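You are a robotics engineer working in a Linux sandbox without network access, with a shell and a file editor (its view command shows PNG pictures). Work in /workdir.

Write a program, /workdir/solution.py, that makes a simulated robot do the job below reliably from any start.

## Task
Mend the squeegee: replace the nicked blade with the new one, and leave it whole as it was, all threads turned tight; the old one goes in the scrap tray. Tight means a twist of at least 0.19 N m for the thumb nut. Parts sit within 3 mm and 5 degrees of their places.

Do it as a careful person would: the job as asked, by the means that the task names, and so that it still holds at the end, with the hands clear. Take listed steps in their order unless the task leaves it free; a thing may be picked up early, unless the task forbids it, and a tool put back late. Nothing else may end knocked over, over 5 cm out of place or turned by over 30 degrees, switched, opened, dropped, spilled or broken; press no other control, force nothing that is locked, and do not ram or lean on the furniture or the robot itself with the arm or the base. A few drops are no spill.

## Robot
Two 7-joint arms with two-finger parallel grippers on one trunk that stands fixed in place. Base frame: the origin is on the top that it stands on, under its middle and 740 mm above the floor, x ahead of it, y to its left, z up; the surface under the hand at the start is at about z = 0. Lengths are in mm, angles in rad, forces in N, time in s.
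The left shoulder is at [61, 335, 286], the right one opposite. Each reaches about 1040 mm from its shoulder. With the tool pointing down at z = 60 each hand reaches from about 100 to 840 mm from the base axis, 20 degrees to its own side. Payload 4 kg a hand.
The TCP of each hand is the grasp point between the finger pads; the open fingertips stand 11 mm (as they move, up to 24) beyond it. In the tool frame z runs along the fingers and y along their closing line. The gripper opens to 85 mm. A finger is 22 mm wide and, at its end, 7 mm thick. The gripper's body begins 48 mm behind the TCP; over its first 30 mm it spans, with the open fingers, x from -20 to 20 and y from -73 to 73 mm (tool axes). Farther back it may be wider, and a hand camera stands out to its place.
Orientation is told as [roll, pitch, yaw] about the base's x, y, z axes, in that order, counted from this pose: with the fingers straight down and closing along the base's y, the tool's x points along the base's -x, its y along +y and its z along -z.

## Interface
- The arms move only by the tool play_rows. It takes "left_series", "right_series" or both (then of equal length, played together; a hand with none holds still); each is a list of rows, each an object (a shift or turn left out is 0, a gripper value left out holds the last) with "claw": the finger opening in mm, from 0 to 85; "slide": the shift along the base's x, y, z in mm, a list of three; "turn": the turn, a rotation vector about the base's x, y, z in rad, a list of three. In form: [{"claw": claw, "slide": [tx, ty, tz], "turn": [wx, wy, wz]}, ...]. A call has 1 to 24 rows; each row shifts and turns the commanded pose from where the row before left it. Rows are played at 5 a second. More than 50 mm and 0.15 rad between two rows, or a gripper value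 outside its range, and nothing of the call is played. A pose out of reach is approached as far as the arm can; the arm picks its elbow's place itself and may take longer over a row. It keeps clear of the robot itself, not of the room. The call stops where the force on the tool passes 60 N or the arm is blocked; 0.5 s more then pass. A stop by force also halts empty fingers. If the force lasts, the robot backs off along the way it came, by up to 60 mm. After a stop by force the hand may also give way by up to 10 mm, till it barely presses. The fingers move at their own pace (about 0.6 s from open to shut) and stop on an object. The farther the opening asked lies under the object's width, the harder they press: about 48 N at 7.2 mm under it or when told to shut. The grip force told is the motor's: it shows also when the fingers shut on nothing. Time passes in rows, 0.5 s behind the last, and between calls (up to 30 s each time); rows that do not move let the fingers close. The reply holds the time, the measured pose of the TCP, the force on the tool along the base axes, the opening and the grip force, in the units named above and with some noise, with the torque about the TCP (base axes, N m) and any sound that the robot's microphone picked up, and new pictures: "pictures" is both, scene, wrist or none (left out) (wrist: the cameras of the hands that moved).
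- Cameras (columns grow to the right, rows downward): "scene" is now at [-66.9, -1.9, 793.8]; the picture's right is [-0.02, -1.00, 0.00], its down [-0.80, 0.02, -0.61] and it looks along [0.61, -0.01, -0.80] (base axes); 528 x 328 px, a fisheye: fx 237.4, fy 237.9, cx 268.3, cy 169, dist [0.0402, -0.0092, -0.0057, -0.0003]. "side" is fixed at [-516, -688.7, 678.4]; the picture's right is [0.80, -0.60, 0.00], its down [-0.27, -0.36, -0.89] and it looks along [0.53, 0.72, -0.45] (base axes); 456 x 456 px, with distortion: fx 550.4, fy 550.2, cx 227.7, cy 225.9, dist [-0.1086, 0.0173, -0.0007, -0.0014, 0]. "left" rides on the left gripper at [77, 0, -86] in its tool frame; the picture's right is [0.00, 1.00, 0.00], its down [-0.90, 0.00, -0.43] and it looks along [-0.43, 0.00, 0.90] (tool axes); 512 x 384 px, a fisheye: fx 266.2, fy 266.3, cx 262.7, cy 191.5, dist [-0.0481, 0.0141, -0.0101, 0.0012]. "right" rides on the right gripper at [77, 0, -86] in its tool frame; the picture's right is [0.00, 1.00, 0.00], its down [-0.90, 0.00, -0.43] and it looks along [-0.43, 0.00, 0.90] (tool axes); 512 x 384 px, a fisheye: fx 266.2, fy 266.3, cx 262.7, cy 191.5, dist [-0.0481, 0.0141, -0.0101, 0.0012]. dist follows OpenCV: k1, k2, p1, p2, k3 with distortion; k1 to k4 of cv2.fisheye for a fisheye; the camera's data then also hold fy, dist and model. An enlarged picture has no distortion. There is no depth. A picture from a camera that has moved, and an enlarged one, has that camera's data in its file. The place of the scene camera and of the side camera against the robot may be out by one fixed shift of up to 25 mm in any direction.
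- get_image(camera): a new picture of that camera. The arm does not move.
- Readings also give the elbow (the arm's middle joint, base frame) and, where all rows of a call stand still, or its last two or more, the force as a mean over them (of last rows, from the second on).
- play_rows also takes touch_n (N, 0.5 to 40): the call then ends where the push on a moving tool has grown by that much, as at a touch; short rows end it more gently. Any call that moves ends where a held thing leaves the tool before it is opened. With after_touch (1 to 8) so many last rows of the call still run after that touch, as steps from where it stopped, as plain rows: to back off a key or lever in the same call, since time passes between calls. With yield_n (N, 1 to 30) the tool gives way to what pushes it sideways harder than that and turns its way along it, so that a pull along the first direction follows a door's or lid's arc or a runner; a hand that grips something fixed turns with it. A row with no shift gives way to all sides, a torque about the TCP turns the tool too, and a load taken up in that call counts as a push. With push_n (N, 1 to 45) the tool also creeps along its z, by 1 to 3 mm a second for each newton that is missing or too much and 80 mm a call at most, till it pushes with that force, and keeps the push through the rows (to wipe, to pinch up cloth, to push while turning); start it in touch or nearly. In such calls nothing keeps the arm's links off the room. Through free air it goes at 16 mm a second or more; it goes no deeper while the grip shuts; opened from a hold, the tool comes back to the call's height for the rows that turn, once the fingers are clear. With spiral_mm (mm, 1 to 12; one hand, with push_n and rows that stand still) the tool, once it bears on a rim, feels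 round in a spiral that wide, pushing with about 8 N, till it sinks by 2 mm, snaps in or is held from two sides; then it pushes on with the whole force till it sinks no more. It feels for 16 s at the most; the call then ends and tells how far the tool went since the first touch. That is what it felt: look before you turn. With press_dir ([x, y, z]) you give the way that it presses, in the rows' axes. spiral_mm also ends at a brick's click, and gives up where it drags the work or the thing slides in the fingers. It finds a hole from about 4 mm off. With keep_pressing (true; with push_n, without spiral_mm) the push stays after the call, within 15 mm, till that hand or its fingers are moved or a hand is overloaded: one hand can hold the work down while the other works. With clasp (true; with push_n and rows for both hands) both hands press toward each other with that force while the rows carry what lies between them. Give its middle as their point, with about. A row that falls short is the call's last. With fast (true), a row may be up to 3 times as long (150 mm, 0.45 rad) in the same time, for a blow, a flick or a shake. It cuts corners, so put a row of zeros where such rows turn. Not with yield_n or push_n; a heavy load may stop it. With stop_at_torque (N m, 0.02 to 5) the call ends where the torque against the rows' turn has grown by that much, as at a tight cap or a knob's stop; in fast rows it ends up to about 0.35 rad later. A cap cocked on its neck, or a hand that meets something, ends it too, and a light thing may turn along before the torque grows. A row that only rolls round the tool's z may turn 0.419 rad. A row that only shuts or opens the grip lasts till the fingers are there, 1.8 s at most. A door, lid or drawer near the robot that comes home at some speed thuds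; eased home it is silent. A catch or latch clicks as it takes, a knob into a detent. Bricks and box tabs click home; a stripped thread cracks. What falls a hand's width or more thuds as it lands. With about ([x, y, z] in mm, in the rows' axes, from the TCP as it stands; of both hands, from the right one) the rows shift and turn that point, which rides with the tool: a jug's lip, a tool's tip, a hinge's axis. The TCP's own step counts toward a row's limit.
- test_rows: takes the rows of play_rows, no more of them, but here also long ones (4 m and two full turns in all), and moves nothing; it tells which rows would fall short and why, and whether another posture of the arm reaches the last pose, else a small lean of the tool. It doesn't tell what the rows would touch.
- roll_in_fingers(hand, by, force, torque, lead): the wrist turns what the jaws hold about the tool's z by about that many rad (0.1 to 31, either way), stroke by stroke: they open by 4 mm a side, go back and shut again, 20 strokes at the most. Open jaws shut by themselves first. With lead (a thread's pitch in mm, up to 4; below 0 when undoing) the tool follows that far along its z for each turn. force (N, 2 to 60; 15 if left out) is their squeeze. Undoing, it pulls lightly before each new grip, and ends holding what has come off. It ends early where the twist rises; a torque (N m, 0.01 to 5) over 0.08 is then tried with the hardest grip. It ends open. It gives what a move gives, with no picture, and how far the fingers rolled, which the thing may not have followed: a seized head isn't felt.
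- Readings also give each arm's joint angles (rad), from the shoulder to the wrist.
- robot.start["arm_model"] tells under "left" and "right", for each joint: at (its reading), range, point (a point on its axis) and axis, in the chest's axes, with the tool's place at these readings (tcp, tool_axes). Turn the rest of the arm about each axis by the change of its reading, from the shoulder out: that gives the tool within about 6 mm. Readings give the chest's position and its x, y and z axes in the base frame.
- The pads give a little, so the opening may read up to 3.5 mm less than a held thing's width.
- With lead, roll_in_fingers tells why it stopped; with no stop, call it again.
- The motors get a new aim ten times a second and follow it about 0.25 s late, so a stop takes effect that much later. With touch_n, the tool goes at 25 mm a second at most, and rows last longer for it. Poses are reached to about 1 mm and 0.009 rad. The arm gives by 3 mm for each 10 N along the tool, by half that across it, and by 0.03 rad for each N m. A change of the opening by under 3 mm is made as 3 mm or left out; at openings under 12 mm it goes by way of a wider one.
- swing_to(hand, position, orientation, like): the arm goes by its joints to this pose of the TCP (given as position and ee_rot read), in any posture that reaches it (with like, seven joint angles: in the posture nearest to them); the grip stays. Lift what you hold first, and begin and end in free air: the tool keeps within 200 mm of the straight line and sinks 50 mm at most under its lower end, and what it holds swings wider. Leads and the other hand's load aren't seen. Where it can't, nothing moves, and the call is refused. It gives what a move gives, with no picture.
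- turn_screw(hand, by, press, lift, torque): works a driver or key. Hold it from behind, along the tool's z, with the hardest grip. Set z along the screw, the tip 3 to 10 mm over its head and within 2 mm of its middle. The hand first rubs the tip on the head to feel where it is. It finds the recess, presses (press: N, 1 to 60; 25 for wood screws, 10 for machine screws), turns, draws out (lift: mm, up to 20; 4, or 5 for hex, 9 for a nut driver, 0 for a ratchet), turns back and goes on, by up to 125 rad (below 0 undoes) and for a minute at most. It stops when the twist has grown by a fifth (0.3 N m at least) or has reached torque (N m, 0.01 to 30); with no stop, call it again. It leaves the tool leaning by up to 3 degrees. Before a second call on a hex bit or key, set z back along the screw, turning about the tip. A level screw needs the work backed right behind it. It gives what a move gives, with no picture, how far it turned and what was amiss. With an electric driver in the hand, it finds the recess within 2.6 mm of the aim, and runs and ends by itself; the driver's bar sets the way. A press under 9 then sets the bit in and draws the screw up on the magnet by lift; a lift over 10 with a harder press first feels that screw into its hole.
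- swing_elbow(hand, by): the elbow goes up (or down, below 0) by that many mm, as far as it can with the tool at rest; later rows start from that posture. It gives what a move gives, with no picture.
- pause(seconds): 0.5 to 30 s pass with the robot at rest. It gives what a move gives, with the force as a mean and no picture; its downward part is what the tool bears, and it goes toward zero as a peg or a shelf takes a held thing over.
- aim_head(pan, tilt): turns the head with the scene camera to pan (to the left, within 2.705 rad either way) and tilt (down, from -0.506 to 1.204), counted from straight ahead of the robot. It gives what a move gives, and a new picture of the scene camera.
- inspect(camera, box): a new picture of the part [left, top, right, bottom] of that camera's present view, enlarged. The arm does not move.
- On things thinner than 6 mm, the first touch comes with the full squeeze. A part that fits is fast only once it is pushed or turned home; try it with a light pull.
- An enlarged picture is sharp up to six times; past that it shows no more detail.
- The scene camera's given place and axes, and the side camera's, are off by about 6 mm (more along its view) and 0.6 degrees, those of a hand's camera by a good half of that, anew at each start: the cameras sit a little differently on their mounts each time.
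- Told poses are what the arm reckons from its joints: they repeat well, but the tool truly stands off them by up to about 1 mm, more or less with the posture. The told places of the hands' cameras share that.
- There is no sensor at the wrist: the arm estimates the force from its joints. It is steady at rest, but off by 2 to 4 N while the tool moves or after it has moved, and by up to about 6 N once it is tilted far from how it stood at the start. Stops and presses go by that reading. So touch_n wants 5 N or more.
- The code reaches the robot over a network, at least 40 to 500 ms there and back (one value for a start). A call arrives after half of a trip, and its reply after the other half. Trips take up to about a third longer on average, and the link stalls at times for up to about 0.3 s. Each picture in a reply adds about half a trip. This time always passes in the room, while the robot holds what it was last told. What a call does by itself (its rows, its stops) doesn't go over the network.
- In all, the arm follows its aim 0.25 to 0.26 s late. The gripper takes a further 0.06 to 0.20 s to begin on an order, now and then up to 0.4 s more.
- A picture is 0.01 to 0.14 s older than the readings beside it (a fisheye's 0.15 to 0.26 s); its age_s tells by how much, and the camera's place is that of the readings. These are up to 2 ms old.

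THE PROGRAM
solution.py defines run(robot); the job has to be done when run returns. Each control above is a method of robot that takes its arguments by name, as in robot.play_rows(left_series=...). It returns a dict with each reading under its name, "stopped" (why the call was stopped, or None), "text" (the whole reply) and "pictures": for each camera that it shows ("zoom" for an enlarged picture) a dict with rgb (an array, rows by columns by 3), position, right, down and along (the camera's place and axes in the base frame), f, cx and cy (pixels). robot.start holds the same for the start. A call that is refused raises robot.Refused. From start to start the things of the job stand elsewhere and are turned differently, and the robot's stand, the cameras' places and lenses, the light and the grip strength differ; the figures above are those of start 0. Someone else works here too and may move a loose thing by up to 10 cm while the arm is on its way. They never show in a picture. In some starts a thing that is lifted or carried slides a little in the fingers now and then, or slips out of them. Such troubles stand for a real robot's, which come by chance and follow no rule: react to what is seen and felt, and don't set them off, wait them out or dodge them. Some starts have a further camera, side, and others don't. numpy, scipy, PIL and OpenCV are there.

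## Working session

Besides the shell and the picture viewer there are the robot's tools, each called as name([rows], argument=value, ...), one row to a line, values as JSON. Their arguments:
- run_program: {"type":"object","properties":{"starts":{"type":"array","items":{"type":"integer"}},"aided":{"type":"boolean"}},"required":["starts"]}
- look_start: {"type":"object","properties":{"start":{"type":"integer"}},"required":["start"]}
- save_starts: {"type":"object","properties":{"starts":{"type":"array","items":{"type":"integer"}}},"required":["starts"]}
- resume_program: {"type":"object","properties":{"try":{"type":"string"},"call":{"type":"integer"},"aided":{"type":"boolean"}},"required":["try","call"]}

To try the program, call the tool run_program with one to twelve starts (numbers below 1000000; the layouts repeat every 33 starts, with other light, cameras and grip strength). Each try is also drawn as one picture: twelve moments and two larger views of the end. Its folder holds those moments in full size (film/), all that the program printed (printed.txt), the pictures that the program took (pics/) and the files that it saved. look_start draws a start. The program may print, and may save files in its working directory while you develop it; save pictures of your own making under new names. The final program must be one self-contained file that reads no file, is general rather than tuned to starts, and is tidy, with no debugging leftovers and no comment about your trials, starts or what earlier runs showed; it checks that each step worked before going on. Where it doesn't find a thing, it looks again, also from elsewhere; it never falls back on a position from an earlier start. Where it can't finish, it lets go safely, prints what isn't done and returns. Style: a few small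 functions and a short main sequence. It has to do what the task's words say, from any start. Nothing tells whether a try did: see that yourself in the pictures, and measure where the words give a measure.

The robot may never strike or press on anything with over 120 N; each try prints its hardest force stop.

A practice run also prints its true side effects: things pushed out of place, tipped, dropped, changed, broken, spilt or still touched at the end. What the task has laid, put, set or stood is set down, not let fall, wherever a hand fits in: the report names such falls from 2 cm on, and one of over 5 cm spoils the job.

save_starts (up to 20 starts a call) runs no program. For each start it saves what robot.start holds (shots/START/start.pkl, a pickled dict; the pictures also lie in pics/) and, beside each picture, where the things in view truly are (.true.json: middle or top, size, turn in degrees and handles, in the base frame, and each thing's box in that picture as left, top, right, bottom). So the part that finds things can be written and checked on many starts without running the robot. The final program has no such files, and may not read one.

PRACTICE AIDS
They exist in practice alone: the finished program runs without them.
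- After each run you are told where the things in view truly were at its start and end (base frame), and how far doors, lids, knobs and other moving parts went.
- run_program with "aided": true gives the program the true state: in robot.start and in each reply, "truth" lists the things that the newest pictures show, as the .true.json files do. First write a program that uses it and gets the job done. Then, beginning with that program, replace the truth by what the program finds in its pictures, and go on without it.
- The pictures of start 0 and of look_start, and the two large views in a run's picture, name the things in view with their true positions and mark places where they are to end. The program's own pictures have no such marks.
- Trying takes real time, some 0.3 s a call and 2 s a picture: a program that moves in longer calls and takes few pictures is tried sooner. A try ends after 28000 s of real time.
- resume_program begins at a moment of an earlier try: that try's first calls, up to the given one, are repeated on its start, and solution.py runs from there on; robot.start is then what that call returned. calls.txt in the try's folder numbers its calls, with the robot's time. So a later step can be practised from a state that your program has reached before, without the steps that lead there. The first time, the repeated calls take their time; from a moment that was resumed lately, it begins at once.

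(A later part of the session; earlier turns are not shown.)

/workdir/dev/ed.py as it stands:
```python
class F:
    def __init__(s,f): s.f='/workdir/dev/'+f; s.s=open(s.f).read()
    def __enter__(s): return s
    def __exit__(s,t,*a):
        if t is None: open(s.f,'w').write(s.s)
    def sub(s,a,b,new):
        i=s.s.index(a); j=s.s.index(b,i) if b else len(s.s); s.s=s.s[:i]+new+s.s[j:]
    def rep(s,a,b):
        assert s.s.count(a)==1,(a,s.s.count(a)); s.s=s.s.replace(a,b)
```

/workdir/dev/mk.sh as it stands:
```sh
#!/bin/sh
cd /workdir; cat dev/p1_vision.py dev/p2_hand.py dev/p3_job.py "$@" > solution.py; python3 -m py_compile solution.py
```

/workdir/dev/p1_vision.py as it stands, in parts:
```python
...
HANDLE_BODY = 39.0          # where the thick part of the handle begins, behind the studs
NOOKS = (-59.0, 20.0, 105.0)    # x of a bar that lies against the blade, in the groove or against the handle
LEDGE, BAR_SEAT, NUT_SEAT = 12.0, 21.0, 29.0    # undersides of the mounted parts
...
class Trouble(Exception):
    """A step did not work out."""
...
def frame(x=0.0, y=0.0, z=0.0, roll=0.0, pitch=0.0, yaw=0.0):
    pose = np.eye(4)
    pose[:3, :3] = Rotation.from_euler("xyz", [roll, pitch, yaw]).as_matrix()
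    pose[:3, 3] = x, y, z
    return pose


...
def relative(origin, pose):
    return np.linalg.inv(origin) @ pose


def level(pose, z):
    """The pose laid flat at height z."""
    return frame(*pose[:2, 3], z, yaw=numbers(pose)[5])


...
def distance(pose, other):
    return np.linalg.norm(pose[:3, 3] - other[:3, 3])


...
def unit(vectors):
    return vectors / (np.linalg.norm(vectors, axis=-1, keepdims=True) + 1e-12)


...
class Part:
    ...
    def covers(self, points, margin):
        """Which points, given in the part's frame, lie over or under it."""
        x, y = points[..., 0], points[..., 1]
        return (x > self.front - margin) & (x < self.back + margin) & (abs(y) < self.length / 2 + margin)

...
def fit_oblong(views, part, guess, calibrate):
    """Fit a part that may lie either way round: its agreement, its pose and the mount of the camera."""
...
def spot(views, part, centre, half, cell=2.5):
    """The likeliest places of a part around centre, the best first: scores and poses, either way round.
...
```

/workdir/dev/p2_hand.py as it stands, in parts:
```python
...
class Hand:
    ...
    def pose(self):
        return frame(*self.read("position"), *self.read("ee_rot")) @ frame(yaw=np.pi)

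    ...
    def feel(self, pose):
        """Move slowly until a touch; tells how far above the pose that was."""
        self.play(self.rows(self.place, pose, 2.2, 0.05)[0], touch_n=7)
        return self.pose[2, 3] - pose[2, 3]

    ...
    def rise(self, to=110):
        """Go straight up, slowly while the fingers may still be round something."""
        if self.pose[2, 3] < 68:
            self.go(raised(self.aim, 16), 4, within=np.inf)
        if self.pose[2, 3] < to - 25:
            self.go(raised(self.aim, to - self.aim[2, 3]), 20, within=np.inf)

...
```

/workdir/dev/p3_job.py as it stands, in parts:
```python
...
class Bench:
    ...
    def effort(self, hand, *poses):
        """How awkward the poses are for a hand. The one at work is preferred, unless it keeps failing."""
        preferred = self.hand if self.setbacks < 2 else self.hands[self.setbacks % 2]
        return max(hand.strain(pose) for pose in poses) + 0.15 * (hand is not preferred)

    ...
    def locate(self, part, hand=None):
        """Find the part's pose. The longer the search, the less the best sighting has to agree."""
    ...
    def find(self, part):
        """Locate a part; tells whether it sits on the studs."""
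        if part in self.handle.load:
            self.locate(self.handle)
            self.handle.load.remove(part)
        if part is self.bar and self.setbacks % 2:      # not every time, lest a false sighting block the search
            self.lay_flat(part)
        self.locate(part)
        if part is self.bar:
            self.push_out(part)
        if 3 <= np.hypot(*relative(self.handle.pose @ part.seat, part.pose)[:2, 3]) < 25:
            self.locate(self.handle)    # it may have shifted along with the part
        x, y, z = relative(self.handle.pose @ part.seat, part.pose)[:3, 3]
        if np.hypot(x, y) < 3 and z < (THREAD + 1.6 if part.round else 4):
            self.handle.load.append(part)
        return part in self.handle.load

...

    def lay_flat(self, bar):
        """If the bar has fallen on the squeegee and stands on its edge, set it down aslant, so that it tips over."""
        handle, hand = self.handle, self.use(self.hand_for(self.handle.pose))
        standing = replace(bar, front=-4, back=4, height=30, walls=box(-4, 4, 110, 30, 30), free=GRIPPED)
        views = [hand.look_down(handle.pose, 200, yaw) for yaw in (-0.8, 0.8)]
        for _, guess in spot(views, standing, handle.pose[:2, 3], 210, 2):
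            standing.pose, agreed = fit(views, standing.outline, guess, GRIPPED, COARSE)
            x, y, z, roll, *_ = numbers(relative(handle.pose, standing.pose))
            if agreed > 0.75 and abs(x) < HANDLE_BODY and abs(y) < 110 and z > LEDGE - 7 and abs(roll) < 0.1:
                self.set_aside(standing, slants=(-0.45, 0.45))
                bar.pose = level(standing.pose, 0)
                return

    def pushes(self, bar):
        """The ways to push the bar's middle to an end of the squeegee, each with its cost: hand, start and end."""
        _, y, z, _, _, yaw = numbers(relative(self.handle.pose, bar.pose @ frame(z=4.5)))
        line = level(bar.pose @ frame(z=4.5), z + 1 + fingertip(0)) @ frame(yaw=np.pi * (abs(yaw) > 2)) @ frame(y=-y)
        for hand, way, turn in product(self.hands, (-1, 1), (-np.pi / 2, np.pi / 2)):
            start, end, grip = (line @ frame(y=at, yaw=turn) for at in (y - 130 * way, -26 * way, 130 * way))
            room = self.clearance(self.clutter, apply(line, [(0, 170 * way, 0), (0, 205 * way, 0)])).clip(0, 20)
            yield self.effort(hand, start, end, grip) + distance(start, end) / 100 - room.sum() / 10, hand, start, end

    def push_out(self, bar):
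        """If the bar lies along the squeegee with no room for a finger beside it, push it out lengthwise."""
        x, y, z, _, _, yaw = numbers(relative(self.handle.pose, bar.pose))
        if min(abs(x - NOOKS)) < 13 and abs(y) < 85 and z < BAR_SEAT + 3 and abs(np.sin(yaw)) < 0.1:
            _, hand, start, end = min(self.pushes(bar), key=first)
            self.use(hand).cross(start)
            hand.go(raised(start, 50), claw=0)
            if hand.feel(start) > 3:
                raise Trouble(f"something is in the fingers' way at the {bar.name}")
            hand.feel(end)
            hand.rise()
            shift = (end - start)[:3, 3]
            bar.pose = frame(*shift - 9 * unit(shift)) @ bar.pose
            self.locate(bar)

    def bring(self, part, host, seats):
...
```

```bash
cd /workdir/dev; python3 - <<'EOF'
from ed import F
with F('p3_job.py') as f:
    f.rep('''self.lay_flat(part)''','''self.search_squeegee(part)''')
    f.rep('''    def lay_flat(self, bar):
        """If the bar has fallen on the squeegee and stands on its edge, set it down aslant, so that it tips over."""''',
'''    def search_squeegee(self, bar):
        """Look whether the bar has fallen on the squeegee. One on its edge is set aside aslant, to tip over."""''')
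    f.rep('''                bar.pose = level(standing.pose, 0)
                return
''','''                bar.pose = level(standing.pose, 0)
                return
        fits = [fit_oblong(views, bar, guess, False) for _, guess in spot(views, bar, handle.pose[:2, 3], 210, 2)]
        bar.pose = max((0.7, bar.pose), *fits, key=first)[1]
''')
    f.rep('''            yield self.effort(hand, start, end, grip) + distance(start, end) / 100 - room.sum() / 10, hand, start, end
''','''            cramped = 5 * self.tray.covers(relative(self.tray.pose, start)[:3, 3], 14) - room.sum() / 10
            yield self.effort(hand, start, end, grip) + distance(start, end) / 100 + cramped, hand, start, end
''')
    f.rep('''            if hand.feel(start) > 3:
                raise Trouble(f"something is in the fingers' way at the {bar.name}")
            hand.feel(end)
            hand.rise()
            shift = (end - start)[:3, 3]
            bar.pose = frame(*shift - 9 * unit(shift)) @ bar.pose
            self.locate(bar)
''','''            if hand.feel(start) < 3:
                hand.feel(end)
                shift = (end - start)[:3, 3]
                bar.pose = frame(*shift - 9 * unit(shift)) @ bar.pose
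            hand.rise()
            self.locate(bar)
''')
    f.rep("min(abs(x - NOOKS)) < 13","min(abs(x - NOOKS)) < 15")
with F('p1_vision.py') as f:
    f.rep("(-59.0, 20.0, 105.0)","(-57.0, 20.0, 103.0)")
EOF
sed -i 's/lay_flat/search_squeegee/' x5.py; ./mk.sh dev/p9_debug.py dev/x5.py; cd ../runs; for r in 060_start14 060_start16 060_start3; do echo $r; grep -E "INJECT|DROP|ROUND" $r/log.txt | cut -c1-100; done
```

```text
060_start14
 217  652.1 !!! INJECT clamp bar
 428 1045.9 ROUND 0 True 2
 475 1120.7 !!! INJECT clamp bar
 673 1450.2 ROUND 1 True 3
 693 1483.3 !!! INJECT clamp bar
1050 2181.6 ROUND 2 False 10
060_start16
 210  628.5 !!! INJECT clamp bar
 258  730.9 ROUND 0 True 1
 278  761.8 !!! INJECT clamp bar
 359  918.3 ROUND 1 True 1
 379  952.9 !!! INJECT clamp bar
 438 1072.2 ROUND 2 True 1
 462 1109.4 !!! INJECT clamp bar
 563 1279.7 ROUND 3 True 1
 583 1315.7 !!! INJECT clamp bar
 630 1407.0 ROUND 4 True 1
 650 1437.6 !!! INJECT clamp bar
1514 2971.6 ROUND 5 False 4
060_start3
 219  662.9 !!! INJECT clamp bar
1016 1992.6 ROUND 0 False 10
```

resume_program(try="060_start3", call=221, aided=true)

```text
start 3: the program ran to its end; ended at 1058 s after 186 calls; force stops 0; side effects: none; picture: runs/061_start3/film.png
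truly, at the start (base frame, mm): squeegee handle middle [232.0, 20.0, 18.0], turned -110.0 degrees; new blade middle [270.0, 279.0, 17.0], turned -123.0 degrees; clamp bar middle [201.0, 31.0, 25.0], turned -110.0 degrees; thumb nut middle [222.0, 89.0, 36.0], turned -110.0 degrees; thumb nut middle [180.0, -27.0, 36.0], turned -110.0 degrees; nicked blade middle [188.0, 36.0, 16.0], turned -110.0 degrees; scrap top [222.0, -299.0, 4.0], turned -102.0 degrees; leaflet middle [581.0, -22.0, 133.0], turned -96.0 degrees; blade rest middle [270.0, 279.0, 6.0], turned -123.0 degrees; scrap tray middle [222.0, -299.0, 15.0], turned -102.0 degrees
truly, at the end (base frame, mm): squeegee handle middle [231.0, 20.0, 18.0], turned -110.0 degrees; new blade middle [270.0, 279.0, 17.0], turned -123.0 degrees; clamp bar middle [200.0, 31.0, 25.0], turned 70.0 degrees; thumb nut middle [141.0, 170.0, 8.0], turned 138.0 degrees; thumb nut middle [364.0, -5.0, 8.0], turned 132.0 degrees; nicked blade middle [187.0, 35.0, 16.0], turned -110.0 degrees; scrap top [222.0, -299.0, 4.0], turned -102.0 degrees; cloud piece middle [344.0, -883.0, 12.0], turned -78.0 degrees; headland piece middle [232.0, -875.0, 12.0], turned -73.0 degrees; relief ink tin middle [620.0, -712.0, 35.0], turned -84.0 degrees; sky piece middle [329.0, -1004.0, 12.0], turned -99.0 degrees; relief ink tin middle [640.0, -832.0, 28.0], turned -67.0 degrees; hull piece middle [219.0, -1012.0, 12.0], turned -104.0 degrees
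Setback: drop.
```

resume_program(try="060_start14", call=695, aided=true)

```text
start 14: the program crashed; ended at 1540 s after 30 calls; force stops 0; side effects: none; picture: runs/062_start14/film.png
truly, at the start (base frame, mm): squeegee handle middle [239.0, 215.0, 18.0], turned -99.0 degrees; new blade middle [198.0, 501.0, 17.0], turned -117.0 degrees; clamp bar middle [206.0, 220.0, 25.0], turned -99.0 degrees; thumb nut middle [216.0, 281.0, 36.0], turned -99.0 degrees; thumb nut middle [197.0, 158.0, 36.0], turned -99.0 degrees; nicked blade middle [194.0, 222.0, 16.0], turned -99.0 degrees; scrap top [185.0, -90.0, 4.0], turned -81.0 degrees; leaflet middle [477.0, 146.0, 133.0], turned -76.0 degrees; scrap tray middle [185.0, -90.0, 15.0], turned -81.0 degrees; blade rest middle [198.0, 501.0, 6.0], turned -117.0 degrees; screen ink pot middle [620.0, -288.0, 65.0], turned -102.0 degrees
truly, at the end (base frame, mm): 
Traceback (most recent call last):
  File "solution.py", line 1184, in run
    try: (globals().get('experiment') or _run)(_Robot(robot))
         ~~~~~~~~~~~~~~~~~~~~~~~~~~~~~~~~~~~~~^^^^^^^^^^^^^^^
  File "solution.py", line 1198, in experiment
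    b.handle.pose=_pose(T['squeegee handle'],33,0); b.tray.pose=_pose(T['scrap tray'],0,0)
                        ~^^^^^^^^^^^^^^^^^^^
KeyError: 'squeegee handle'
```

resume_program(try="060_start16", call=652, aided=true)

```text
start 16: the program ran to its end; ended at 1761 s after 162 calls; force stops 0; side effects: none; picture: runs/063_start16/film.png
truly, at the start (base frame, mm): squeegee handle middle [301.0, 48.0, 18.0], turned -17.0 degrees; new blade middle [307.0, 305.0, 17.0], turned -100.0 degrees; clamp bar middle [291.0, 16.0, 25.0], turned -17.0 degrees; thumb nut middle [232.0, 35.0, 36.0], turned -17.0 degrees; thumb nut middle [351.0, -2.0, 36.0], turned -17.0 degrees; nicked blade middle [288.0, 4.0, 16.0], turned -17.0 degrees; scrap top [301.0, -349.0, 4.0], turned -112.0 degrees; leaflet middle [544.0, -46.0, 133.0], turned -93.0 degrees; scrap tray middle [301.0, -349.0, 15.0], turned -112.0 degrees; screen ink pot middle [620.0, -488.0, 65.0], turned -102.0 degrees; blade rest middle [307.0, 305.0, 6.0], turned -100.0 degrees
truly, at the end (base frame, mm): squeegee handle middle [247.0, 97.0, 18.0], turned -34.0 degrees; new blade middle [307.0, 305.0, 17.0], turned -100.0 degrees; clamp bar middle [228.0, 70.0, 25.0], turned -34.0 degrees; thumb nut middle [161.0, -65.0, 8.0], turned -130.0 degrees; thumb nut middle [305.0, -96.0, 8.0], turned -148.0 degrees; nicked blade middle [221.0, 59.0, 16.0], turned -35.0 degrees; scrap top [301.0, -349.0, 4.0], turned -112.0 degrees; cloud piece middle [344.0, -883.0, 12.0], turned -78.0 degrees; headland piece middle [232.0, -875.0, 12.0], turned -73.0 degrees; relief ink tin middle [620.0, -712.0, 35.0], turned -84.0 degrees; sky piece middle [330.0, -1004.0, 12.0], turned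 -99.0 degrees; hull piece middle [220.0, -1012.0, 12.0], turned -104.0 degrees; relief ink tin middle [640.0, -832.0, 28.0], turned -67.0 degrees
Setback: drop.
```

```bash
cd /workdir/runs; ../dev/lg 062_start14 0 40 "" 220 | head -50; ../dev/lg 060_start14 690 800 "TRUE|TROUBLE|>>|feel" 200 | head -40
```

```text
0 >> park left
1 . l 1 [340,740.2,340.2] [0,-0.002,-2.145] F [1.3,3.2,0.9] Tz -0.09 gap 49.9 0 
2 . r 3 [232.9,133,81.5] [-0.003,0,-1.719] F [0.4,-0.4,-0.2] Tz -0.07 gap 60.8 0.1 
2 >> park right
3 . r 13 [232.7,133.4,340.4] [-0.003,0,-1.719] F [-0.6,-0.3,-1.2] Tz -0.3 gap 60.8 0 
4 . r 6 [358.7,-97.3,340.7] [0.003,-0.002,-2.47] F [-0.7,-1.3,0.5] Tz -0.24 gap 60.8 0 
5 . r 5 [437.9,-286.9,339.9] [0,0.002,-3.019] F [-0.5,0.7,1.3] Tz -0.33 gap 60.8 0 
6 . r 5 [408.3,-490.1,339.5] [-0.002,-0.002,2.717] F [0,-0.2,-0.6] Tz -0.17 gap 60.8 0.1 
7 . r 6 [341.2,-739.4,340.8] [0.002,-0.004,2.143] F [-0.9,1.3,-1.3] Tz -0.15 gap 60.8 0.2 
8 swing [339.7,-740.5,340.5] [-0.379,0.628,1.194,1.192,-0.579,1.672,0.431]
9 . l 5 [386.5,530.7,340] [0.002,0.004,-2.597] F [1.2,1.5,1.4] Tz -0.19 gap 49.9 0 
10 . l 4 [438.6,380.2,339.8] [0,0,-3.019] F [-1.1,1.9,2.4] Tz -0.19 gap 49.9 0.1 
11 . l 4 [422.7,219.9,339.6] [0,0,2.827] F [1,2.6,1.8] Tz -0.26 gap 49.9 0.1 
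12 . l 4 [290.3,129.2,339.6] [0,-0.002,2.41] F [3,1.1,0] Tz -0.18 gap 85.2 0.1 
14 >> park left
15 . l 4 [422.8,219,339.9] [0,0.002,2.833] F [0.7,1.6,0.9] Tz -0.28 gap 85.2 0 
16 . l 4 [437.6,380.8,340.4] [0.002,-0.002,-3.021] F [1.3,0.4,-0.6] Tz -0.07 gap 85.2 0.1 
17 . l 4 [386.9,531,340.4] [0.002,0,-2.599] F [2.1,1.8,1] Tz -0.12 gap 85.2 0 
18 . l 5 [340.6,739.9,340.1] [0.002,-0.007,-2.14] F [1,1.4,2.3] Tz -0.18 gap 85.2 0 
19 . r 5 [386.7,-531,340] [0,0.004,2.594] F [-0.3,-0.1,-1.3] Tz -0.27 gap 60.8 0 
20 . r 4 [438.3,-379.3,339.7] [0.003,0.004,3.023] F [-0.3,-0.8,-1.3] Tz -0.38 gap 60.8 0 
21 . r 4 [422.7,-219.7,339.8] [0.002,0.005,-2.831] F [-0.4,0.2,-1.2] Tz -0.2 gap 60.8 0.1 
22 . r 4 [288.2,-130,340] [-0.002,0.002,-2.409] F [0.1,-0.1,-0.1] Tz -0.28 gap 84.9 0 
24 >> overview 
24 >> park right
25 . r 4 [423.5,-220.8,339.2] [-0.003,0,-2.833] F [-0.3,0.9,-0.5] Tz -0.25 gap 84.9 0 
26 . r 4 [438.3,-379.3,339.5] [-0.001,-0.001,3.023] F [0.5,0.2,-0.2] Tz -0.35 gap 84.9 0.1 
27 . r 4 [386.5,-530.4,340] [0,0,2.601] F [0,0.9,-0.6] Tz -0.22 gap 84.9 0.1 
28 . r 5 [340.4,-739.6,339.9] [-0.002,0,2.145] F [-0.2,-0.3,-1.2] Tz -0.23 gap 84.9 0 
29 swing [340.3,-739.8,340.6] [-0.367,0.635,1.222,1.199,-0.597,1.674,0.445]
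691 feel right [207.1 219.8 45 0 0 81.5] -> -0.23 
692 TRUE clamp bar 207,221,25 y171 t180
692 >> lift_off clamp bar
693 TRUE clamp bar 207,221,50 y171 t180
693 >> land [340.2 -223.3 0 0 0 -8.6]
694 TRUE clamp bar 220,178,23 y172 t151
694 !!! TROUBLE lower the clamp bar is not in the fingers
694 >> recover 
695 >> park right
701 >> take_off clamp bar
701 >> lay_flat clamp bar
710 >> locate clamp bar
746 >> overview 
746 >> park right
768 >> push_out clamp bar
768 >> pushes clamp bar
770 feel right [200.7 49.2 47.8 0 0 81.6] -> 6.13 
770 !!! TROUBLE push_out something is in the fingers' way at the clamp bar
770 >> recover 
771 >> park right
778 >> take_off clamp bar
778 >> locate clamp bar
799 >> push_out clamp bar
799 >> pushes clamp bar
```

View /workdir/runs/062_start14/film.png

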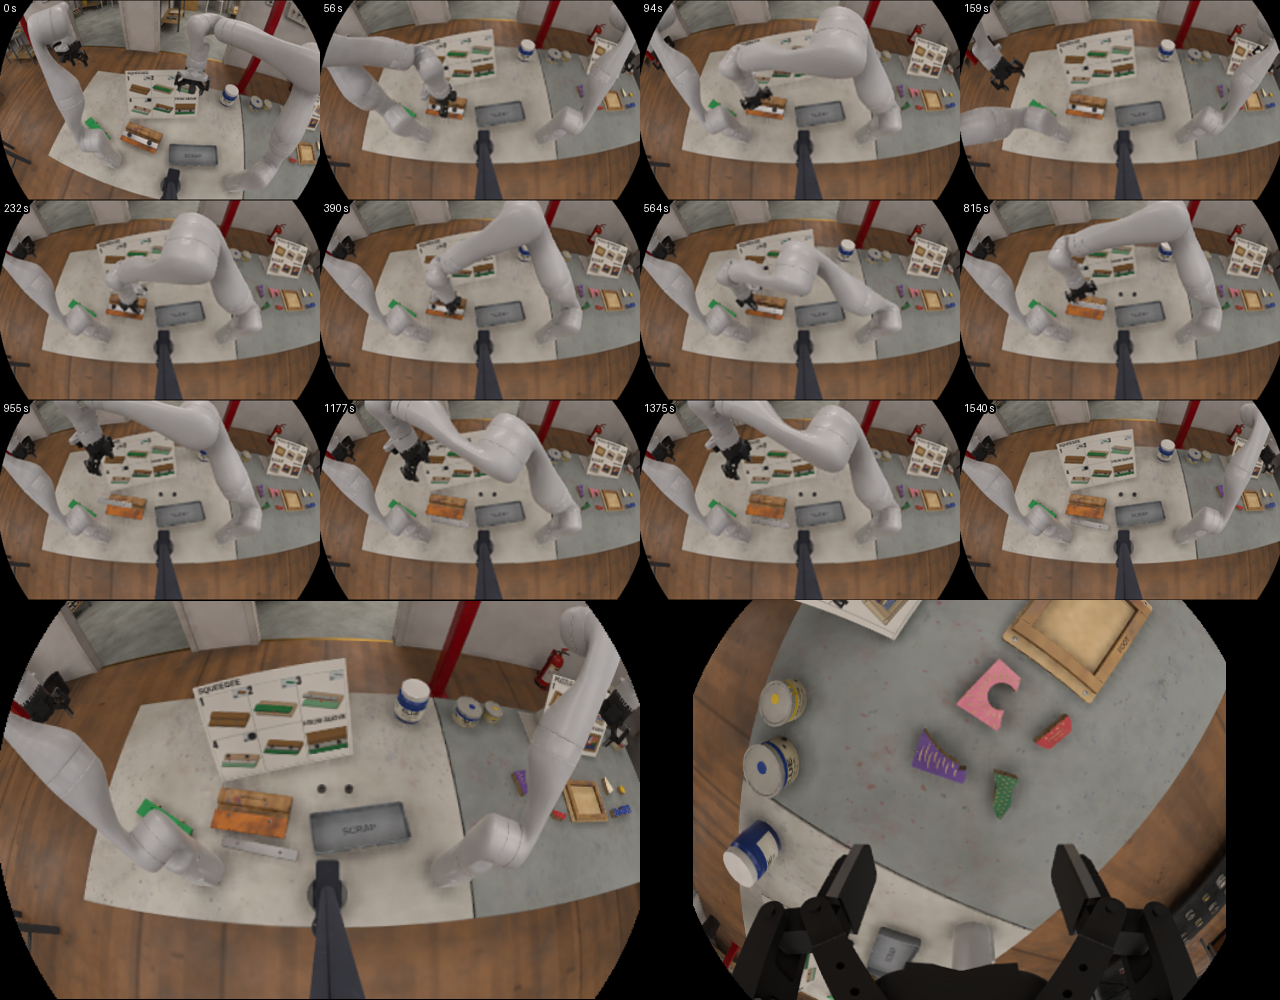

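```bash
cd /workdir; dev/mk.sh; for i in 1:vision 2:hand 3:job; do cp dev/p${i%%:*}_${i##*:}.py dev/bak/p${i%%:*}_064.py; done; cp solution.py dev/bak/solution_064.py; wc -l solution.py; awk 'length>118' solution.py; grep -nE "truth|pickle|open\(|log\(\'" solution.py; python3 -m pyflakes solution.py 2>&1 | head
```

```text
1089 solution.py
python3.13: No module named pyflakes
```

run_program(starts=[297,300,305,306,310,311,313,317,320,323,327,328])

```text
start 297: the program ran to its end; ended at 2273 s after 1290 calls; force stops 0; side effects: none; picture: runs/064_start297/film.png
truly, at the start (base frame, mm): squeegee handle middle [223.0, 203.0, 18.0], turned -64.0 degrees; new blade middle [242.0, 537.0, 17.0], turned -124.0 degrees; clamp bar middle [194.0, 189.0, 25.0], turned -64.0 degrees; thumb nut middle [167.0, 245.0, 36.0], turned -64.0 degrees; thumb nut middle [221.0, 133.0, 36.0], turned -64.0 degrees; nicked blade middle [182.0, 183.0, 16.0], turned -64.0 degrees; scrap top [171.0, -88.0, 4.0], turned -77.0 degrees; blade rest middle [242.0, 537.0, 6.0], turned -124.0 degrees; leaflet middle [495.0, 228.0, 133.0], turned -83.0 degrees; scrap tray middle [171.0, -88.0, 15.0], turned -77.0 degrees
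truly, at the end (base frame, mm): squeegee handle middle [223.0, 205.0, 18.0], turned -65.0 degrees; new blade middle [181.0, 186.0, 16.0], turned -66.0 degrees; clamp bar middle [193.0, 192.0, 25.0], turned -65.0 degrees; thumb nut middle [167.0, 248.0, 36.0], turned 125.0 degrees; thumb nut middle [219.0, 135.0, 36.0], turned 153.0 degrees; nicked blade middle [171.0, -87.0, 9.0], turned -77.0 degrees; scrap top [171.0, -88.0, 4.0], turned -77.0 degrees; sky piece middle [329.0, -804.0, 12.0], turned -99.0 degrees; cloud piece middle [344.0, -683.0, 12.0], turned -78.0 degrees; headland piece middle [232.0, -675.0, 12.0], turned -73.0 degrees; hull piece middle [219.0, -812.0, 12.0], turned -104.0 degrees; blade rest middle [242.0, 537.0, 6.0], turned -124.0 degrees; relief ink tin middle [640.0, -632.0, 28.0], turned -67.0 degrees
The first nut resists with 0.25 N m.
Setback: there is no room to turn the second nut.
Setback: the right hand did not get there: out of reach.
Setback: the right hand did not get there: out of reach.
Setback: the right hand did not get there: out of reach.
Setback: the right hand did not get there: out of reach.
Setback: the right hand did not get there: out of reach.
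Setback: the right hand did not get there: out of reach.
The second nut resists with 0.39 N m.

start 300: the program ran to its end; ended at 2272 s after 1132 calls; force stops 0; side effects: none; picture: runs/064_start300/film.png
truly, at the start (base frame, mm): squeegee handle middle [232.0, 20.0, 18.0], turned -110.0 degrees; new blade middle [270.0, 279.0, 17.0], turned -123.0 degrees; clamp bar middle [201.0, 31.0, 25.0], turned -110.0 degrees; thumb nut middle [222.0, 89.0, 36.0], turned -110.0 degrees; thumb nut middle [180.0, -27.0, 36.0], turned -110.0 degrees; nicked blade middle [188.0, 36.0, 16.0], turned -110.0 degrees; scrap top [222.0, -299.0, 4.0], turned -102.0 degrees; leaflet middle [581.0, -21.0, 133.0], turned -96.0 degrees; blade rest middle [270.0, 279.0, 6.0], turned -123.0 degrees; scrap tray middle [222.0, -299.0, 15.0], turned -102.0 degrees
truly, at the end (base frame, mm): squeegee handle middle [233.0, 21.0, 18.0], turned -110.0 degrees; new blade middle [190.0, 36.0, 16.0], turned -110.0 degrees; clamp bar middle [435.0, 198.0, 4.0], turned -93.0 degrees; thumb nut middle [135.0, 171.0, 8.0], turned 140.0 degrees; thumb nut middle [359.0, -20.0, 8.0], turned 124.0 degrees; nicked blade middle [221.0, -299.0, 9.0], turned -99.0 degrees; scrap top [227.0, -300.0, 4.0], turned -103.0 degrees; cloud piece middle [344.0, -883.0, 12.0], turned -78.0 degrees; headland piece middle [232.0, -875.0, 12.0], turned -73.0 degrees; relief ink tin middle [620.0, -712.0, 35.0], turned -84.0 degrees; sky piece middle [330.0, -1004.0, 12.0], turned -99.0 degrees; hull piece middle [220.0, -1012.0, 12.0], turned -104.0 degrees; relief ink tin middle [640.0, -832.0, 28.0], turned -67.0 degrees
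Setback: the nicked blade is not in the fingers.
Setback: the clamp bar is not where it should be.
Setback: the clamp bar is not in the fingers.
Setback: the clamp bar is not where it should be.
Setback: the clamp bar is not where it should be.
Setback: the clamp bar is not where it should be.
Setback: the clamp bar is not where it should be.
Setback: the clamp bar is not where it should be.
Setback: the clamp bar is not where it should be.
Setback: the clamp bar is not where it should be.
Setback: the clamp bar is not where it should be.
Not done: mount clamp bar
Not done: tighten first nut
Not done: tighten second nut

start 305: the program ran to its end; ended at 1426 s after 593 calls; force stops 0; side effects: none; picture: runs/064_start305/film.png
truly, at the start (base frame, mm): squeegee handle middle [175.0, -4.0, 18.0], turned -100.0 degrees; new blade middle [288.0, 256.0, 17.0], turned -52.0 degrees; clamp bar middle [142.0, 2.0, 25.0], turned -100.0 degrees; thumb nut middle [153.0, 63.0, 36.0], turned -100.0 degrees; thumb nut middle [132.0, -59.0, 36.0], turned -100.0 degrees; nicked blade middle [130.0, 4.0, 16.0], turned -100.0 degrees; scrap top [298.0, -328.0, 4.0], turned -72.0 degrees; leaflet middle [533.0, -72.0, 133.0], turned -91.0 degrees; scrap tray middle [298.0, -328.0, 15.0], turned -72.0 degrees; blade rest middle [288.0, 256.0, 6.0], turned -52.0 degrees; screen ink pot middle [620.0, -488.0, 65.0], turned -102.0 degrees
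truly, at the end (base frame, mm): squeegee handle middle [174.0, 0.0, 18.0], turned -102.0 degrees; new blade middle [129.0, 10.0, 16.0], turned -101.0 degrees; clamp bar middle [142.0, 8.0, 25.0], turned -102.0 degrees; thumb nut middle [154.0, 68.0, 36.0], turned 112.0 degrees; thumb nut middle [130.0, -54.0, 36.0], turned 111.0 degrees; nicked blade middle [299.0, -329.0, 9.0], turned -71.0 degrees; scrap top [298.0, -328.0, 4.0], turned -72.0 degrees; cloud piece middle [344.0, -883.0, 12.0], turned -78.0 degrees; headland piece middle [232.0, -875.0, 12.0], turned -73.0 degrees; relief ink tin middle [620.0, -712.0, 35.0], turned -84.0 degrees; sky piece middle [329.0, -1004.0, 12.0], turned -99.0 degrees; relief ink tin middle [640.0, -832.0, 28.0], turned -67.0 degrees; hull piece middle [219.0, -1012.0, 12.0], turned -104.0 degrees
The first nut resists with 0.33 N m.
The second nut resists with 0.26 N m.

start 306: the program ran to its end; ended at 1523 s after 587 calls; force stops 0; side effects: none; picture: runs/064_start306/film.png
truly, at the start (base frame, mm): squeegee handle middle [412.0, 136.0, 18.0], turned -97.0 degrees; new blade middle [180.0, 216.0, 17.0], turned -79.0 degrees; clamp bar middle [379.0, 140.0, 25.0], turned -97.0 degrees; thumb nut middle [387.0, 202.0, 36.0], turned -97.0 degrees; thumb nut middle [372.0, 78.0, 36.0], turned -97.0 degrees; nicked blade middle [366.0, 142.0, 16.0], turned -97.0 degrees; scrap top [201.0, -132.0, 4.0], turned 156.0 degrees; leaflet middle [605.0, 43.0, 133.0], turned -89.0 degrees; scrap tray middle [201.0, -132.0, 15.0], turned 156.0 degrees; blade rest middle [180.0, 216.0, 6.0], turned -79.0 degrees
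truly, at the end (base frame, mm): squeegee handle middle [415.0, 141.0, 18.0], turned -99.0 degrees; new blade middle [370.0, 148.0, 16.0], turned -98.0 degrees; clamp bar middle [383.0, 146.0, 25.0], turned -99.0 degrees; thumb nut middle [392.0, 208.0, 36.0], turned 101.0 degrees; thumb nut middle [373.0, 85.0, 36.0], turned 118.0 degrees; nicked blade middle [202.0, -129.0, 9.0], turned -24.0 degrees; scrap top [201.0, -132.0, 4.0], turned 156.0 degrees; cloud piece middle [344.0, -883.0, 12.0], turned -78.0 degrees; headland piece middle [232.0, -875.0, 12.0], turned -73.0 degrees; relief ink tin middle [620.0, -712.0, 35.0], turned -84.0 degrees; sky piece middle [329.0, -1004.0, 12.0], turned -99.0 degrees; hull piece middle [219.0, -1012.0, 12.0], turned -104.0 degrees; relief ink tin middle [640.0, -832.0, 28.0], turned -67.0 degrees
The first nut resists with 0.26 N m.
The second nut resists with 0.32 N m.

start 310: the program ran to its end; ended at 1386 s after 562 calls; force stops 0; side effects: none; picture: runs/064_start310/film.png
truly, at the start (base frame, mm): squeegee handle middle [265.0, 9.0, 18.0], turned -101.0 degrees; new blade middle [188.0, 299.0, 17.0], turned -91.0 degrees; clamp bar middle [233.0, 16.0, 25.0], turned -101.0 degrees; thumb nut middle [245.0, 77.0, 36.0], turned -101.0 degrees; thumb nut middle [220.0, -45.0, 36.0], turned -101.0 degrees; nicked blade middle [220.0, 18.0, 16.0], turned -101.0 degrees; scrap top [369.0, -345.0, 4.0], turned -93.0 degrees; scrap tray middle [369.0, -345.0, 15.0], turned -93.0 degrees; leaflet middle [577.0, 10.0, 133.0], turned -85.0 degrees; screen ink pot middle [620.0, -488.0, 65.0], turned -102.0 degrees; blade rest middle [188.0, 299.0, 6.0], turned -91.0 degrees
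truly, at the end (base frame, mm): squeegee handle middle [269.0, 11.0, 18.0], turned -102.0 degrees; new blade middle [224.0, 21.0, 16.0], turned -103.0 degrees; clamp bar middle [237.0, 19.0, 25.0], turned -103.0 degrees; thumb nut middle [250.0, 79.0, 36.0], turned 105.0 degrees; thumb nut middle [224.0, -42.0, 36.0], turned 102.0 degrees; nicked blade middle [370.0, -346.0, 9.0], turned -93.0 degrees; scrap top [369.0, -345.0, 4.0], turned -93.0 degrees; cloud piece middle [344.0, -883.0, 12.0], turned -78.0 degrees; headland piece middle [232.0, -875.0, 12.0], turned -73.0 degrees; relief ink tin middle [620.0, -712.0, 35.0], turned -84.0 degrees; sky piece middle [330.0, -1004.0, 12.0], turned -99.0 degrees; hull piece middle [220.0, -1012.0, 12.0], turned -104.0 degrees; relief ink tin middle [640.0, -832.0, 28.0], turned -67.0 degrees
The first nut resists with 0.28 N m.
The second nut resists with 0.27 N m.

start 311: the program ran to its end; ended at 1659 s after 734 calls; force stops 0; side effects: none; picture: runs/064_start311/film.png
truly, at the start (base frame, mm): squeegee handle middle [239.0, 215.0, 18.0], turned -99.0 degrees; new blade middle [198.0, 501.0, 17.0], turned -117.0 degrees; clamp bar middle [206.0, 220.0, 25.0], turned -99.0 degrees; thumb nut middle [216.0, 281.0, 36.0], turned -99.0 degrees; thumb nut middle [197.0, 158.0, 36.0], turned -99.0 degrees; nicked blade middle [194.0, 222.0, 16.0], turned -99.0 degrees; scrap top [185.0, -90.0, 4.0], turned -81.0 degrees; leaflet middle [477.0, 146.0, 133.0], turned -76.0 degrees; blade rest middle [198.0, 501.0, 6.0], turned -117.0 degrees; scrap tray middle [185.0, -90.0, 15.0], turned -81.0 degrees
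truly, at the end (base frame, mm): squeegee handle middle [242.0, 221.0, 18.0], turned -100.0 degrees; new blade middle [197.0, 229.0, 16.0], turned -100.0 degrees; clamp bar middle [210.0, 228.0, 25.0], turned -100.0 degrees; thumb nut middle [220.0, 288.0, 36.0], turned 117.0 degrees; thumb nut middle [199.0, 166.0, 36.0], turned 119.0 degrees; nicked blade middle [188.0, -92.0, 9.0], turned -81.0 degrees; scrap top [185.0, -90.0, 4.0], turned -81.0 degrees; sky piece middle [329.0, -804.0, 12.0], turned -99.0 degrees; cloud piece middle [344.0, -683.0, 12.0], turned -78.0 degrees; headland piece middle [232.0, -675.0, 12.0], turned -73.0 degrees; hull piece middle [219.0, -812.0, 12.0], turned -104.0 degrees; blade rest middle [198.0, 501.0, 6.0], turned -117.0 degrees; relief ink tin middle [640.0, -632.0, 28.0], turned -67.0 degrees
Setback: the left hand did not get there: out of reach.
The first nut resists with 0.25 N m.
The second nut resists with 0.32 N m.

start 313: the program ran to its end; ended at 1622 s after 738 calls; force stops 0; side effects: none; picture: runs/064_start313/film.png
truly, at the start (base frame, mm): squeegee handle middle [301.0, 48.0, 18.0], turned -17.0 degrees; new blade middle [307.0, 305.0, 17.0], turned -100.0 degrees; clamp bar middle [292.0, 16.0, 25.0], turned -17.0 degrees; thumb nut middle [232.0, 35.0, 36.0], turned -17.0 degrees; thumb nut middle [351.0, -2.0, 36.0], turned -17.0 degrees; nicked blade middle [288.0, 4.0, 16.0], turned -17.0 degrees; scrap top [301.0, -349.0, 4.0], turned -112.0 degrees; leaflet middle [544.0, -46.0, 133.0], turned -93.0 degrees; blade rest middle [307.0, 305.0, 6.0], turned -100.0 degrees; scrap tray middle [301.0, -349.0, 15.0], turned -112.0 degrees; screen ink pot middle [620.0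, -488.0, 65.0], turned -102.0 degrees
truly, at the end (base frame, mm): squeegee handle middle [304.0, 47.0, 18.0], turned -17.0 degrees; new blade middle [291.0, 3.0, 16.0], turned -16.0 degrees; clamp bar middle [294.0, 15.0, 25.0], turned -17.0 degrees; thumb nut middle [235.0, 34.0, 36.0], turned -171.0 degrees; thumb nut middle [354.0, -2.0, 36.0], turned -94.0 degrees; nicked blade middle [300.0, -349.0, 9.0], turned 67.0 degrees; scrap top [301.0, -349.0, 4.0], turned -112.0 degrees; cloud piece middle [344.0, -883.0, 12.0], turned -78.0 degrees; headland piece middle [232.0, -875.0, 12.0], turned -73.0 degrees; relief ink tin middle [620.0, -712.0, 35.0], turned -84.0 degrees; sky piece middle [329.0, -1004.0, 12.0], turned -99.0 degrees; relief ink tin middle [640.0, -832.0, 28.0], turned -67.0 degrees; hull piece middle [219.0, -1012.0, 12.0], turned -104.0 degrees
Setback: the first nut is not where it should be.
The first nut resists with 0.25 N m.
The second nut resists with 0.29 N m.

start 317: the program ran to its end; ended at 1670 s after 627 calls; force stops 0; side effects: none; picture: runs/064_start317/film.png
truly, at the start (base frame, mm): squeegee handle middle [219.0, -26.0, 18.0], turned -92.0 degrees; new blade middle [164.0, 259.0, 17.0], turned -82.0 degrees; clamp bar middle [186.0, -25.0, 25.0], turned -92.0 degrees; thumb nut middle [189.0, 37.0, 36.0], turned -92.0 degrees; thumb nut middle [184.0, -87.0, 36.0], turned -92.0 degrees; nicked blade middle [173.0, -25.0, 16.0], turned -92.0 degrees; scrap top [324.0, -377.0, 4.0], turned -101.0 degrees; leaflet middle [480.0, 21.0, 133.0], turned -85.0 degrees; scrap tray middle [324.0, -377.0, 15.0], turned -101.0 degrees; screen ink pot middle [620.0, -538.0, 65.0], turned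 -102.0 degrees
truly, at the end (base frame, mm): squeegee handle middle [221.0, -27.0, 18.0], turned -91.0 degrees; new blade middle [175.0, -26.0, 16.0], turned -91.0 degrees; clamp bar middle [188.0, -25.0, 25.0], turned -91.0 degrees; thumb nut middle [189.0, 36.0, 36.0], turned 127.0 degrees; thumb nut middle [186.0, -88.0, 36.0], turned 121.0 degrees; nicked blade middle [324.0, -377.0, 9.0], turned -101.0 degrees; scrap top [324.0, -377.0, 4.0], turned -101.0 degrees; cloud piece middle [344.0, -933.0, 12.0], turned -78.0 degrees; headland piece middle [233.0, -925.0, 12.0], turned -73.0 degrees; relief ink tin middle [620.0, -762.0, 35.0], turned -84.0 degrees; screen ink pot middle [620.0, -538.0, 65.0], turned -102.0 degrees
The first nut resists with 0.25 N m.
The second nut resists with 0.25 N m.

start 320: the program ran to its end; ended at 1915 s after 731 calls; force stops 0; side effects: none; picture: runs/064_start320/film.png
truly, at the start (base frame, mm): squeegee handle middle [349.0, 26.0, 18.0], turned -61.0 degrees; new blade middle [309.0, 327.0, 17.0], turned -57.0 degrees; clamp bar middle [320.0, 9.0, 25.0], turned -61.0 degrees; thumb nut middle [289.0, 63.0, 36.0], turned -61.0 degrees; thumb nut middle [350.0, -45.0, 36.0], turned -61.0 degrees; nicked blade middle [308.0, 3.0, 16.0], turned -61.0 degrees; scrap top [303.0, -344.0, 4.0], turned -90.0 degrees; leaflet middle [571.0, -6.0, 133.0], turned -88.0 degrees; blade rest middle [309.0, 327.0, 6.0], turned -57.0 degrees; scrap tray middle [303.0, -344.0, 15.0], turned -90.0 degrees
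truly, at the end (base frame, mm): squeegee handle middle [352.0, 26.0, 18.0], turned -61.0 degrees; new blade middle [312.0, 4.0, 16.0], turned -61.0 degrees; clamp bar middle [324.0, 11.0, 25.0], turned -61.0 degrees; thumb nut middle [293.0, 64.0, 36.0], turned 178.0 degrees; thumb nut middle [354.0, -44.0, 36.0], turned 138.0 degrees; nicked blade middle [305.0, -344.0, 9.0], turned -89.0 degrees; scrap top [303.0, -344.0, 4.0], turned -90.0 degrees; cloud piece middle [344.0, -883.0, 12.0], turned -78.0 degrees; headland piece middle [232.0, -875.0, 12.0], turned -73.0 degrees; relief ink tin middle [620.0, -712.0, 35.0], turned -84.0 degrees; sky piece middle [330.0, -1004.0, 12.0], turned -99.0 degrees; hull piece middle [220.0, -1012.0, 12.0], turned -104.0 degrees; relief ink tin middle [640.0, -832.0, 28.0], turned -67.0 degrees
The first nut resists with 0.30 N m.
Setback: the second nut is not where it should be.
The second nut resists with 0.25 N m.

start 323: the program ran to its end; ended at 1587 s after 661 calls; force stops 0; side effects: none; picture: runs/064_start323/film.png
truly, at the start (base frame, mm): squeegee handle middle [308.0, 31.0, 18.0], turned -14.0 degrees; new blade middle [340.0, 308.0, 17.0], turned -77.0 degrees; clamp bar middle [300.0, -1.0, 25.0], turned -14.0 degrees; thumb nut middle [240.0, 14.0, 36.0], turned -14.0 degrees; thumb nut middle [360.0, -16.0, 36.0], turned -14.0 degrees; nicked blade middle [297.0, -14.0, 16.0], turned -14.0 degrees; scrap top [249.0, -316.0, 4.0], turned -117.0 degrees; leaflet middle [540.0, 9.0, 133.0], turned -90.0 degrees; blade rest middle [340.0, 308.0, 6.0], turned -77.0 degrees; scrap tray middle [249.0, -316.0, 15.0], turned -117.0 degrees; screen ink pot middle [620.0, -488.0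, 65.0], turned -102.0 degrees
truly, at the end (base frame, mm): squeegee handle middle [310.0, 31.0, 18.0], turned -13.0 degrees; new blade middle [300.0, -14.0, 16.0], turned -13.0 degrees; clamp bar middle [302.0, -1.0, 25.0], turned -13.0 degrees; thumb nut middle [242.0, 13.0, 36.0], turned -172.0 degrees; thumb nut middle [363.0, -15.0, 36.0], turned -149.0 degrees; nicked blade middle [248.0, -314.0, 9.0], turned -117.0 degrees; scrap top [249.0, -316.0, 4.0], turned -117.0 degrees; cloud piece middle [344.0, -883.0, 12.0], turned -78.0 degrees; headland piece middle [232.0, -875.0, 12.0], turned -73.0 degrees; relief ink tin middle [620.0, -712.0, 35.0], turned -84.0 degrees; sky piece middle [329.0, -1004.0, 12.0], turned -99.0 degrees; relief ink tin middle [640.0, -832.0, 28.0], turned -67.0 degrees; hull piece middle [219.0, -1012.0, 12.0], turned -104.0 degrees
The first nut resists with 0.29 N m.
The second nut resists with 0.28 N m.

start 327: the program ran to its end; ended at 1693 s after 638 calls; force stops 0; side effects: none; picture: runs/064_start327/film.png
truly, at the start (base frame, mm): squeegee handle middle [323.0, 52.0, 18.0], turned -147.0 degrees; new blade middle [164.0, 321.0, 17.0], turned -92.0 degrees; clamp bar middle [305.0, 80.0, 25.0], turned -147.0 degrees; thumb nut middle [357.0, 114.0, 36.0], turned -147.0 degrees; thumb nut middle [253.0, 46.0, 36.0], turned -147.0 degrees; nicked blade middle [298.0, 91.0, 16.0], turned -147.0 degrees; scrap top [345.0, -233.0, 4.0], turned -114.0 degrees; leaflet middle [593.0, 76.0, 133.0], turned -92.0 degrees; scrap tray middle [345.0, -233.0, 15.0], turned -114.0 degrees; screen ink pot middle [620.0, -388.0, 65.0], turned -102.0 degrees; blade rest middle [164.0, 321.0,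 6.0], turned -92.0 degrees
truly, at the end (base frame, mm): squeegee handle middle [324.0, 58.0, 18.0], turned -148.0 degrees; new blade middle [300.0, 97.0, 16.0], turned -148.0 degrees; clamp bar middle [307.0, 86.0, 25.0], turned -147.0 degrees; thumb nut middle [358.0, 119.0, 36.0], turned 66.0 degrees; thumb nut middle [254.0, 52.0, 36.0], turned 42.0 degrees; nicked blade middle [345.0, -233.0, 9.0], turned -114.0 degrees; scrap top [345.0, -233.0, 4.0], turned -114.0 degrees; cloud piece middle [344.0, -783.0, 12.0], turned -78.0 degrees; headland piece middle [232.0, -775.0, 12.0], turned -73.0 degrees; sky piece middle [330.0, -904.0, 12.0], turned -99.0 degrees; hull piece middle [220.0, -912.0, 12.0], turned -104.0 degrees; relief ink tin middle [620.0, -612.0, 35.0], turned -84.0 degrees; relief ink tin middle [640.0, -732.0, 28.0], turned -67.0 degrees
The first nut resists with 0.32 N m.
The second nut resists with 0.29 N m.

start 328: the program ran to its end; ended at 1588 s after 632 calls; force stops 0; side effects: none; picture: runs/064_start328/film.png
truly, at the start (base frame, mm): squeegee handle middle [156.0, 56.0, 18.0], turned -103.0 degrees; new blade middle [281.0, 394.0, 17.0], turned -66.0 degrees; clamp bar middle [124.0, 64.0, 25.0], turned -103.0 degrees; thumb nut middle [138.0, 124.0, 36.0], turned -103.0 degrees; thumb nut middle [110.0, 3.0, 36.0], turned -103.0 degrees; nicked blade middle [111.0, 67.0, 16.0], turned -103.0 degrees; scrap top [273.0, -232.0, 4.0], turned -102.0 degrees; leaflet middle [521.0, -16.0, 133.0], turned -93.0 degrees; blade rest middle [281.0, 394.0, 6.0], turned -66.0 degrees; scrap tray middle [273.0, -232.0, 15.0], turned -102.0 degrees
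truly, at the end (base frame, mm): squeegee handle middle [156.0, 58.0, 18.0], turned -104.0 degrees; new blade middle [111.0, 69.0, 16.0], turned -105.0 degrees; clamp bar middle [124.0, 66.0, 25.0], turned -105.0 degrees; thumb nut middle [139.0, 126.0, 36.0], turned 87.0 degrees; thumb nut middle [109.0, 6.0, 36.0], turned 114.0 degrees; nicked blade middle [273.0, -231.0, 9.0], turned -102.0 degrees; scrap top [273.0, -232.0, 4.0], turned -102.0 degrees; cloud piece middle [294.0, -833.0, 12.0], turned -78.0 degrees; headland piece middle [182.0, -825.0, 12.0], turned -73.0 degrees; relief ink tin middle [570.0, -662.0, 35.0], turned -84.0 degrees; sky piece middle [279.0, -954.0, 12.0], turned -99.0 degrees; relief ink tin middle [590.0, -782.0, 28.0], turned -67.0 degrees; hull piece middle [169.0, -962.0, 12.0], turned -104.0 degrees
The first nut resists with 0.38 N m.
The second nut resists with 0.27 N m.
```

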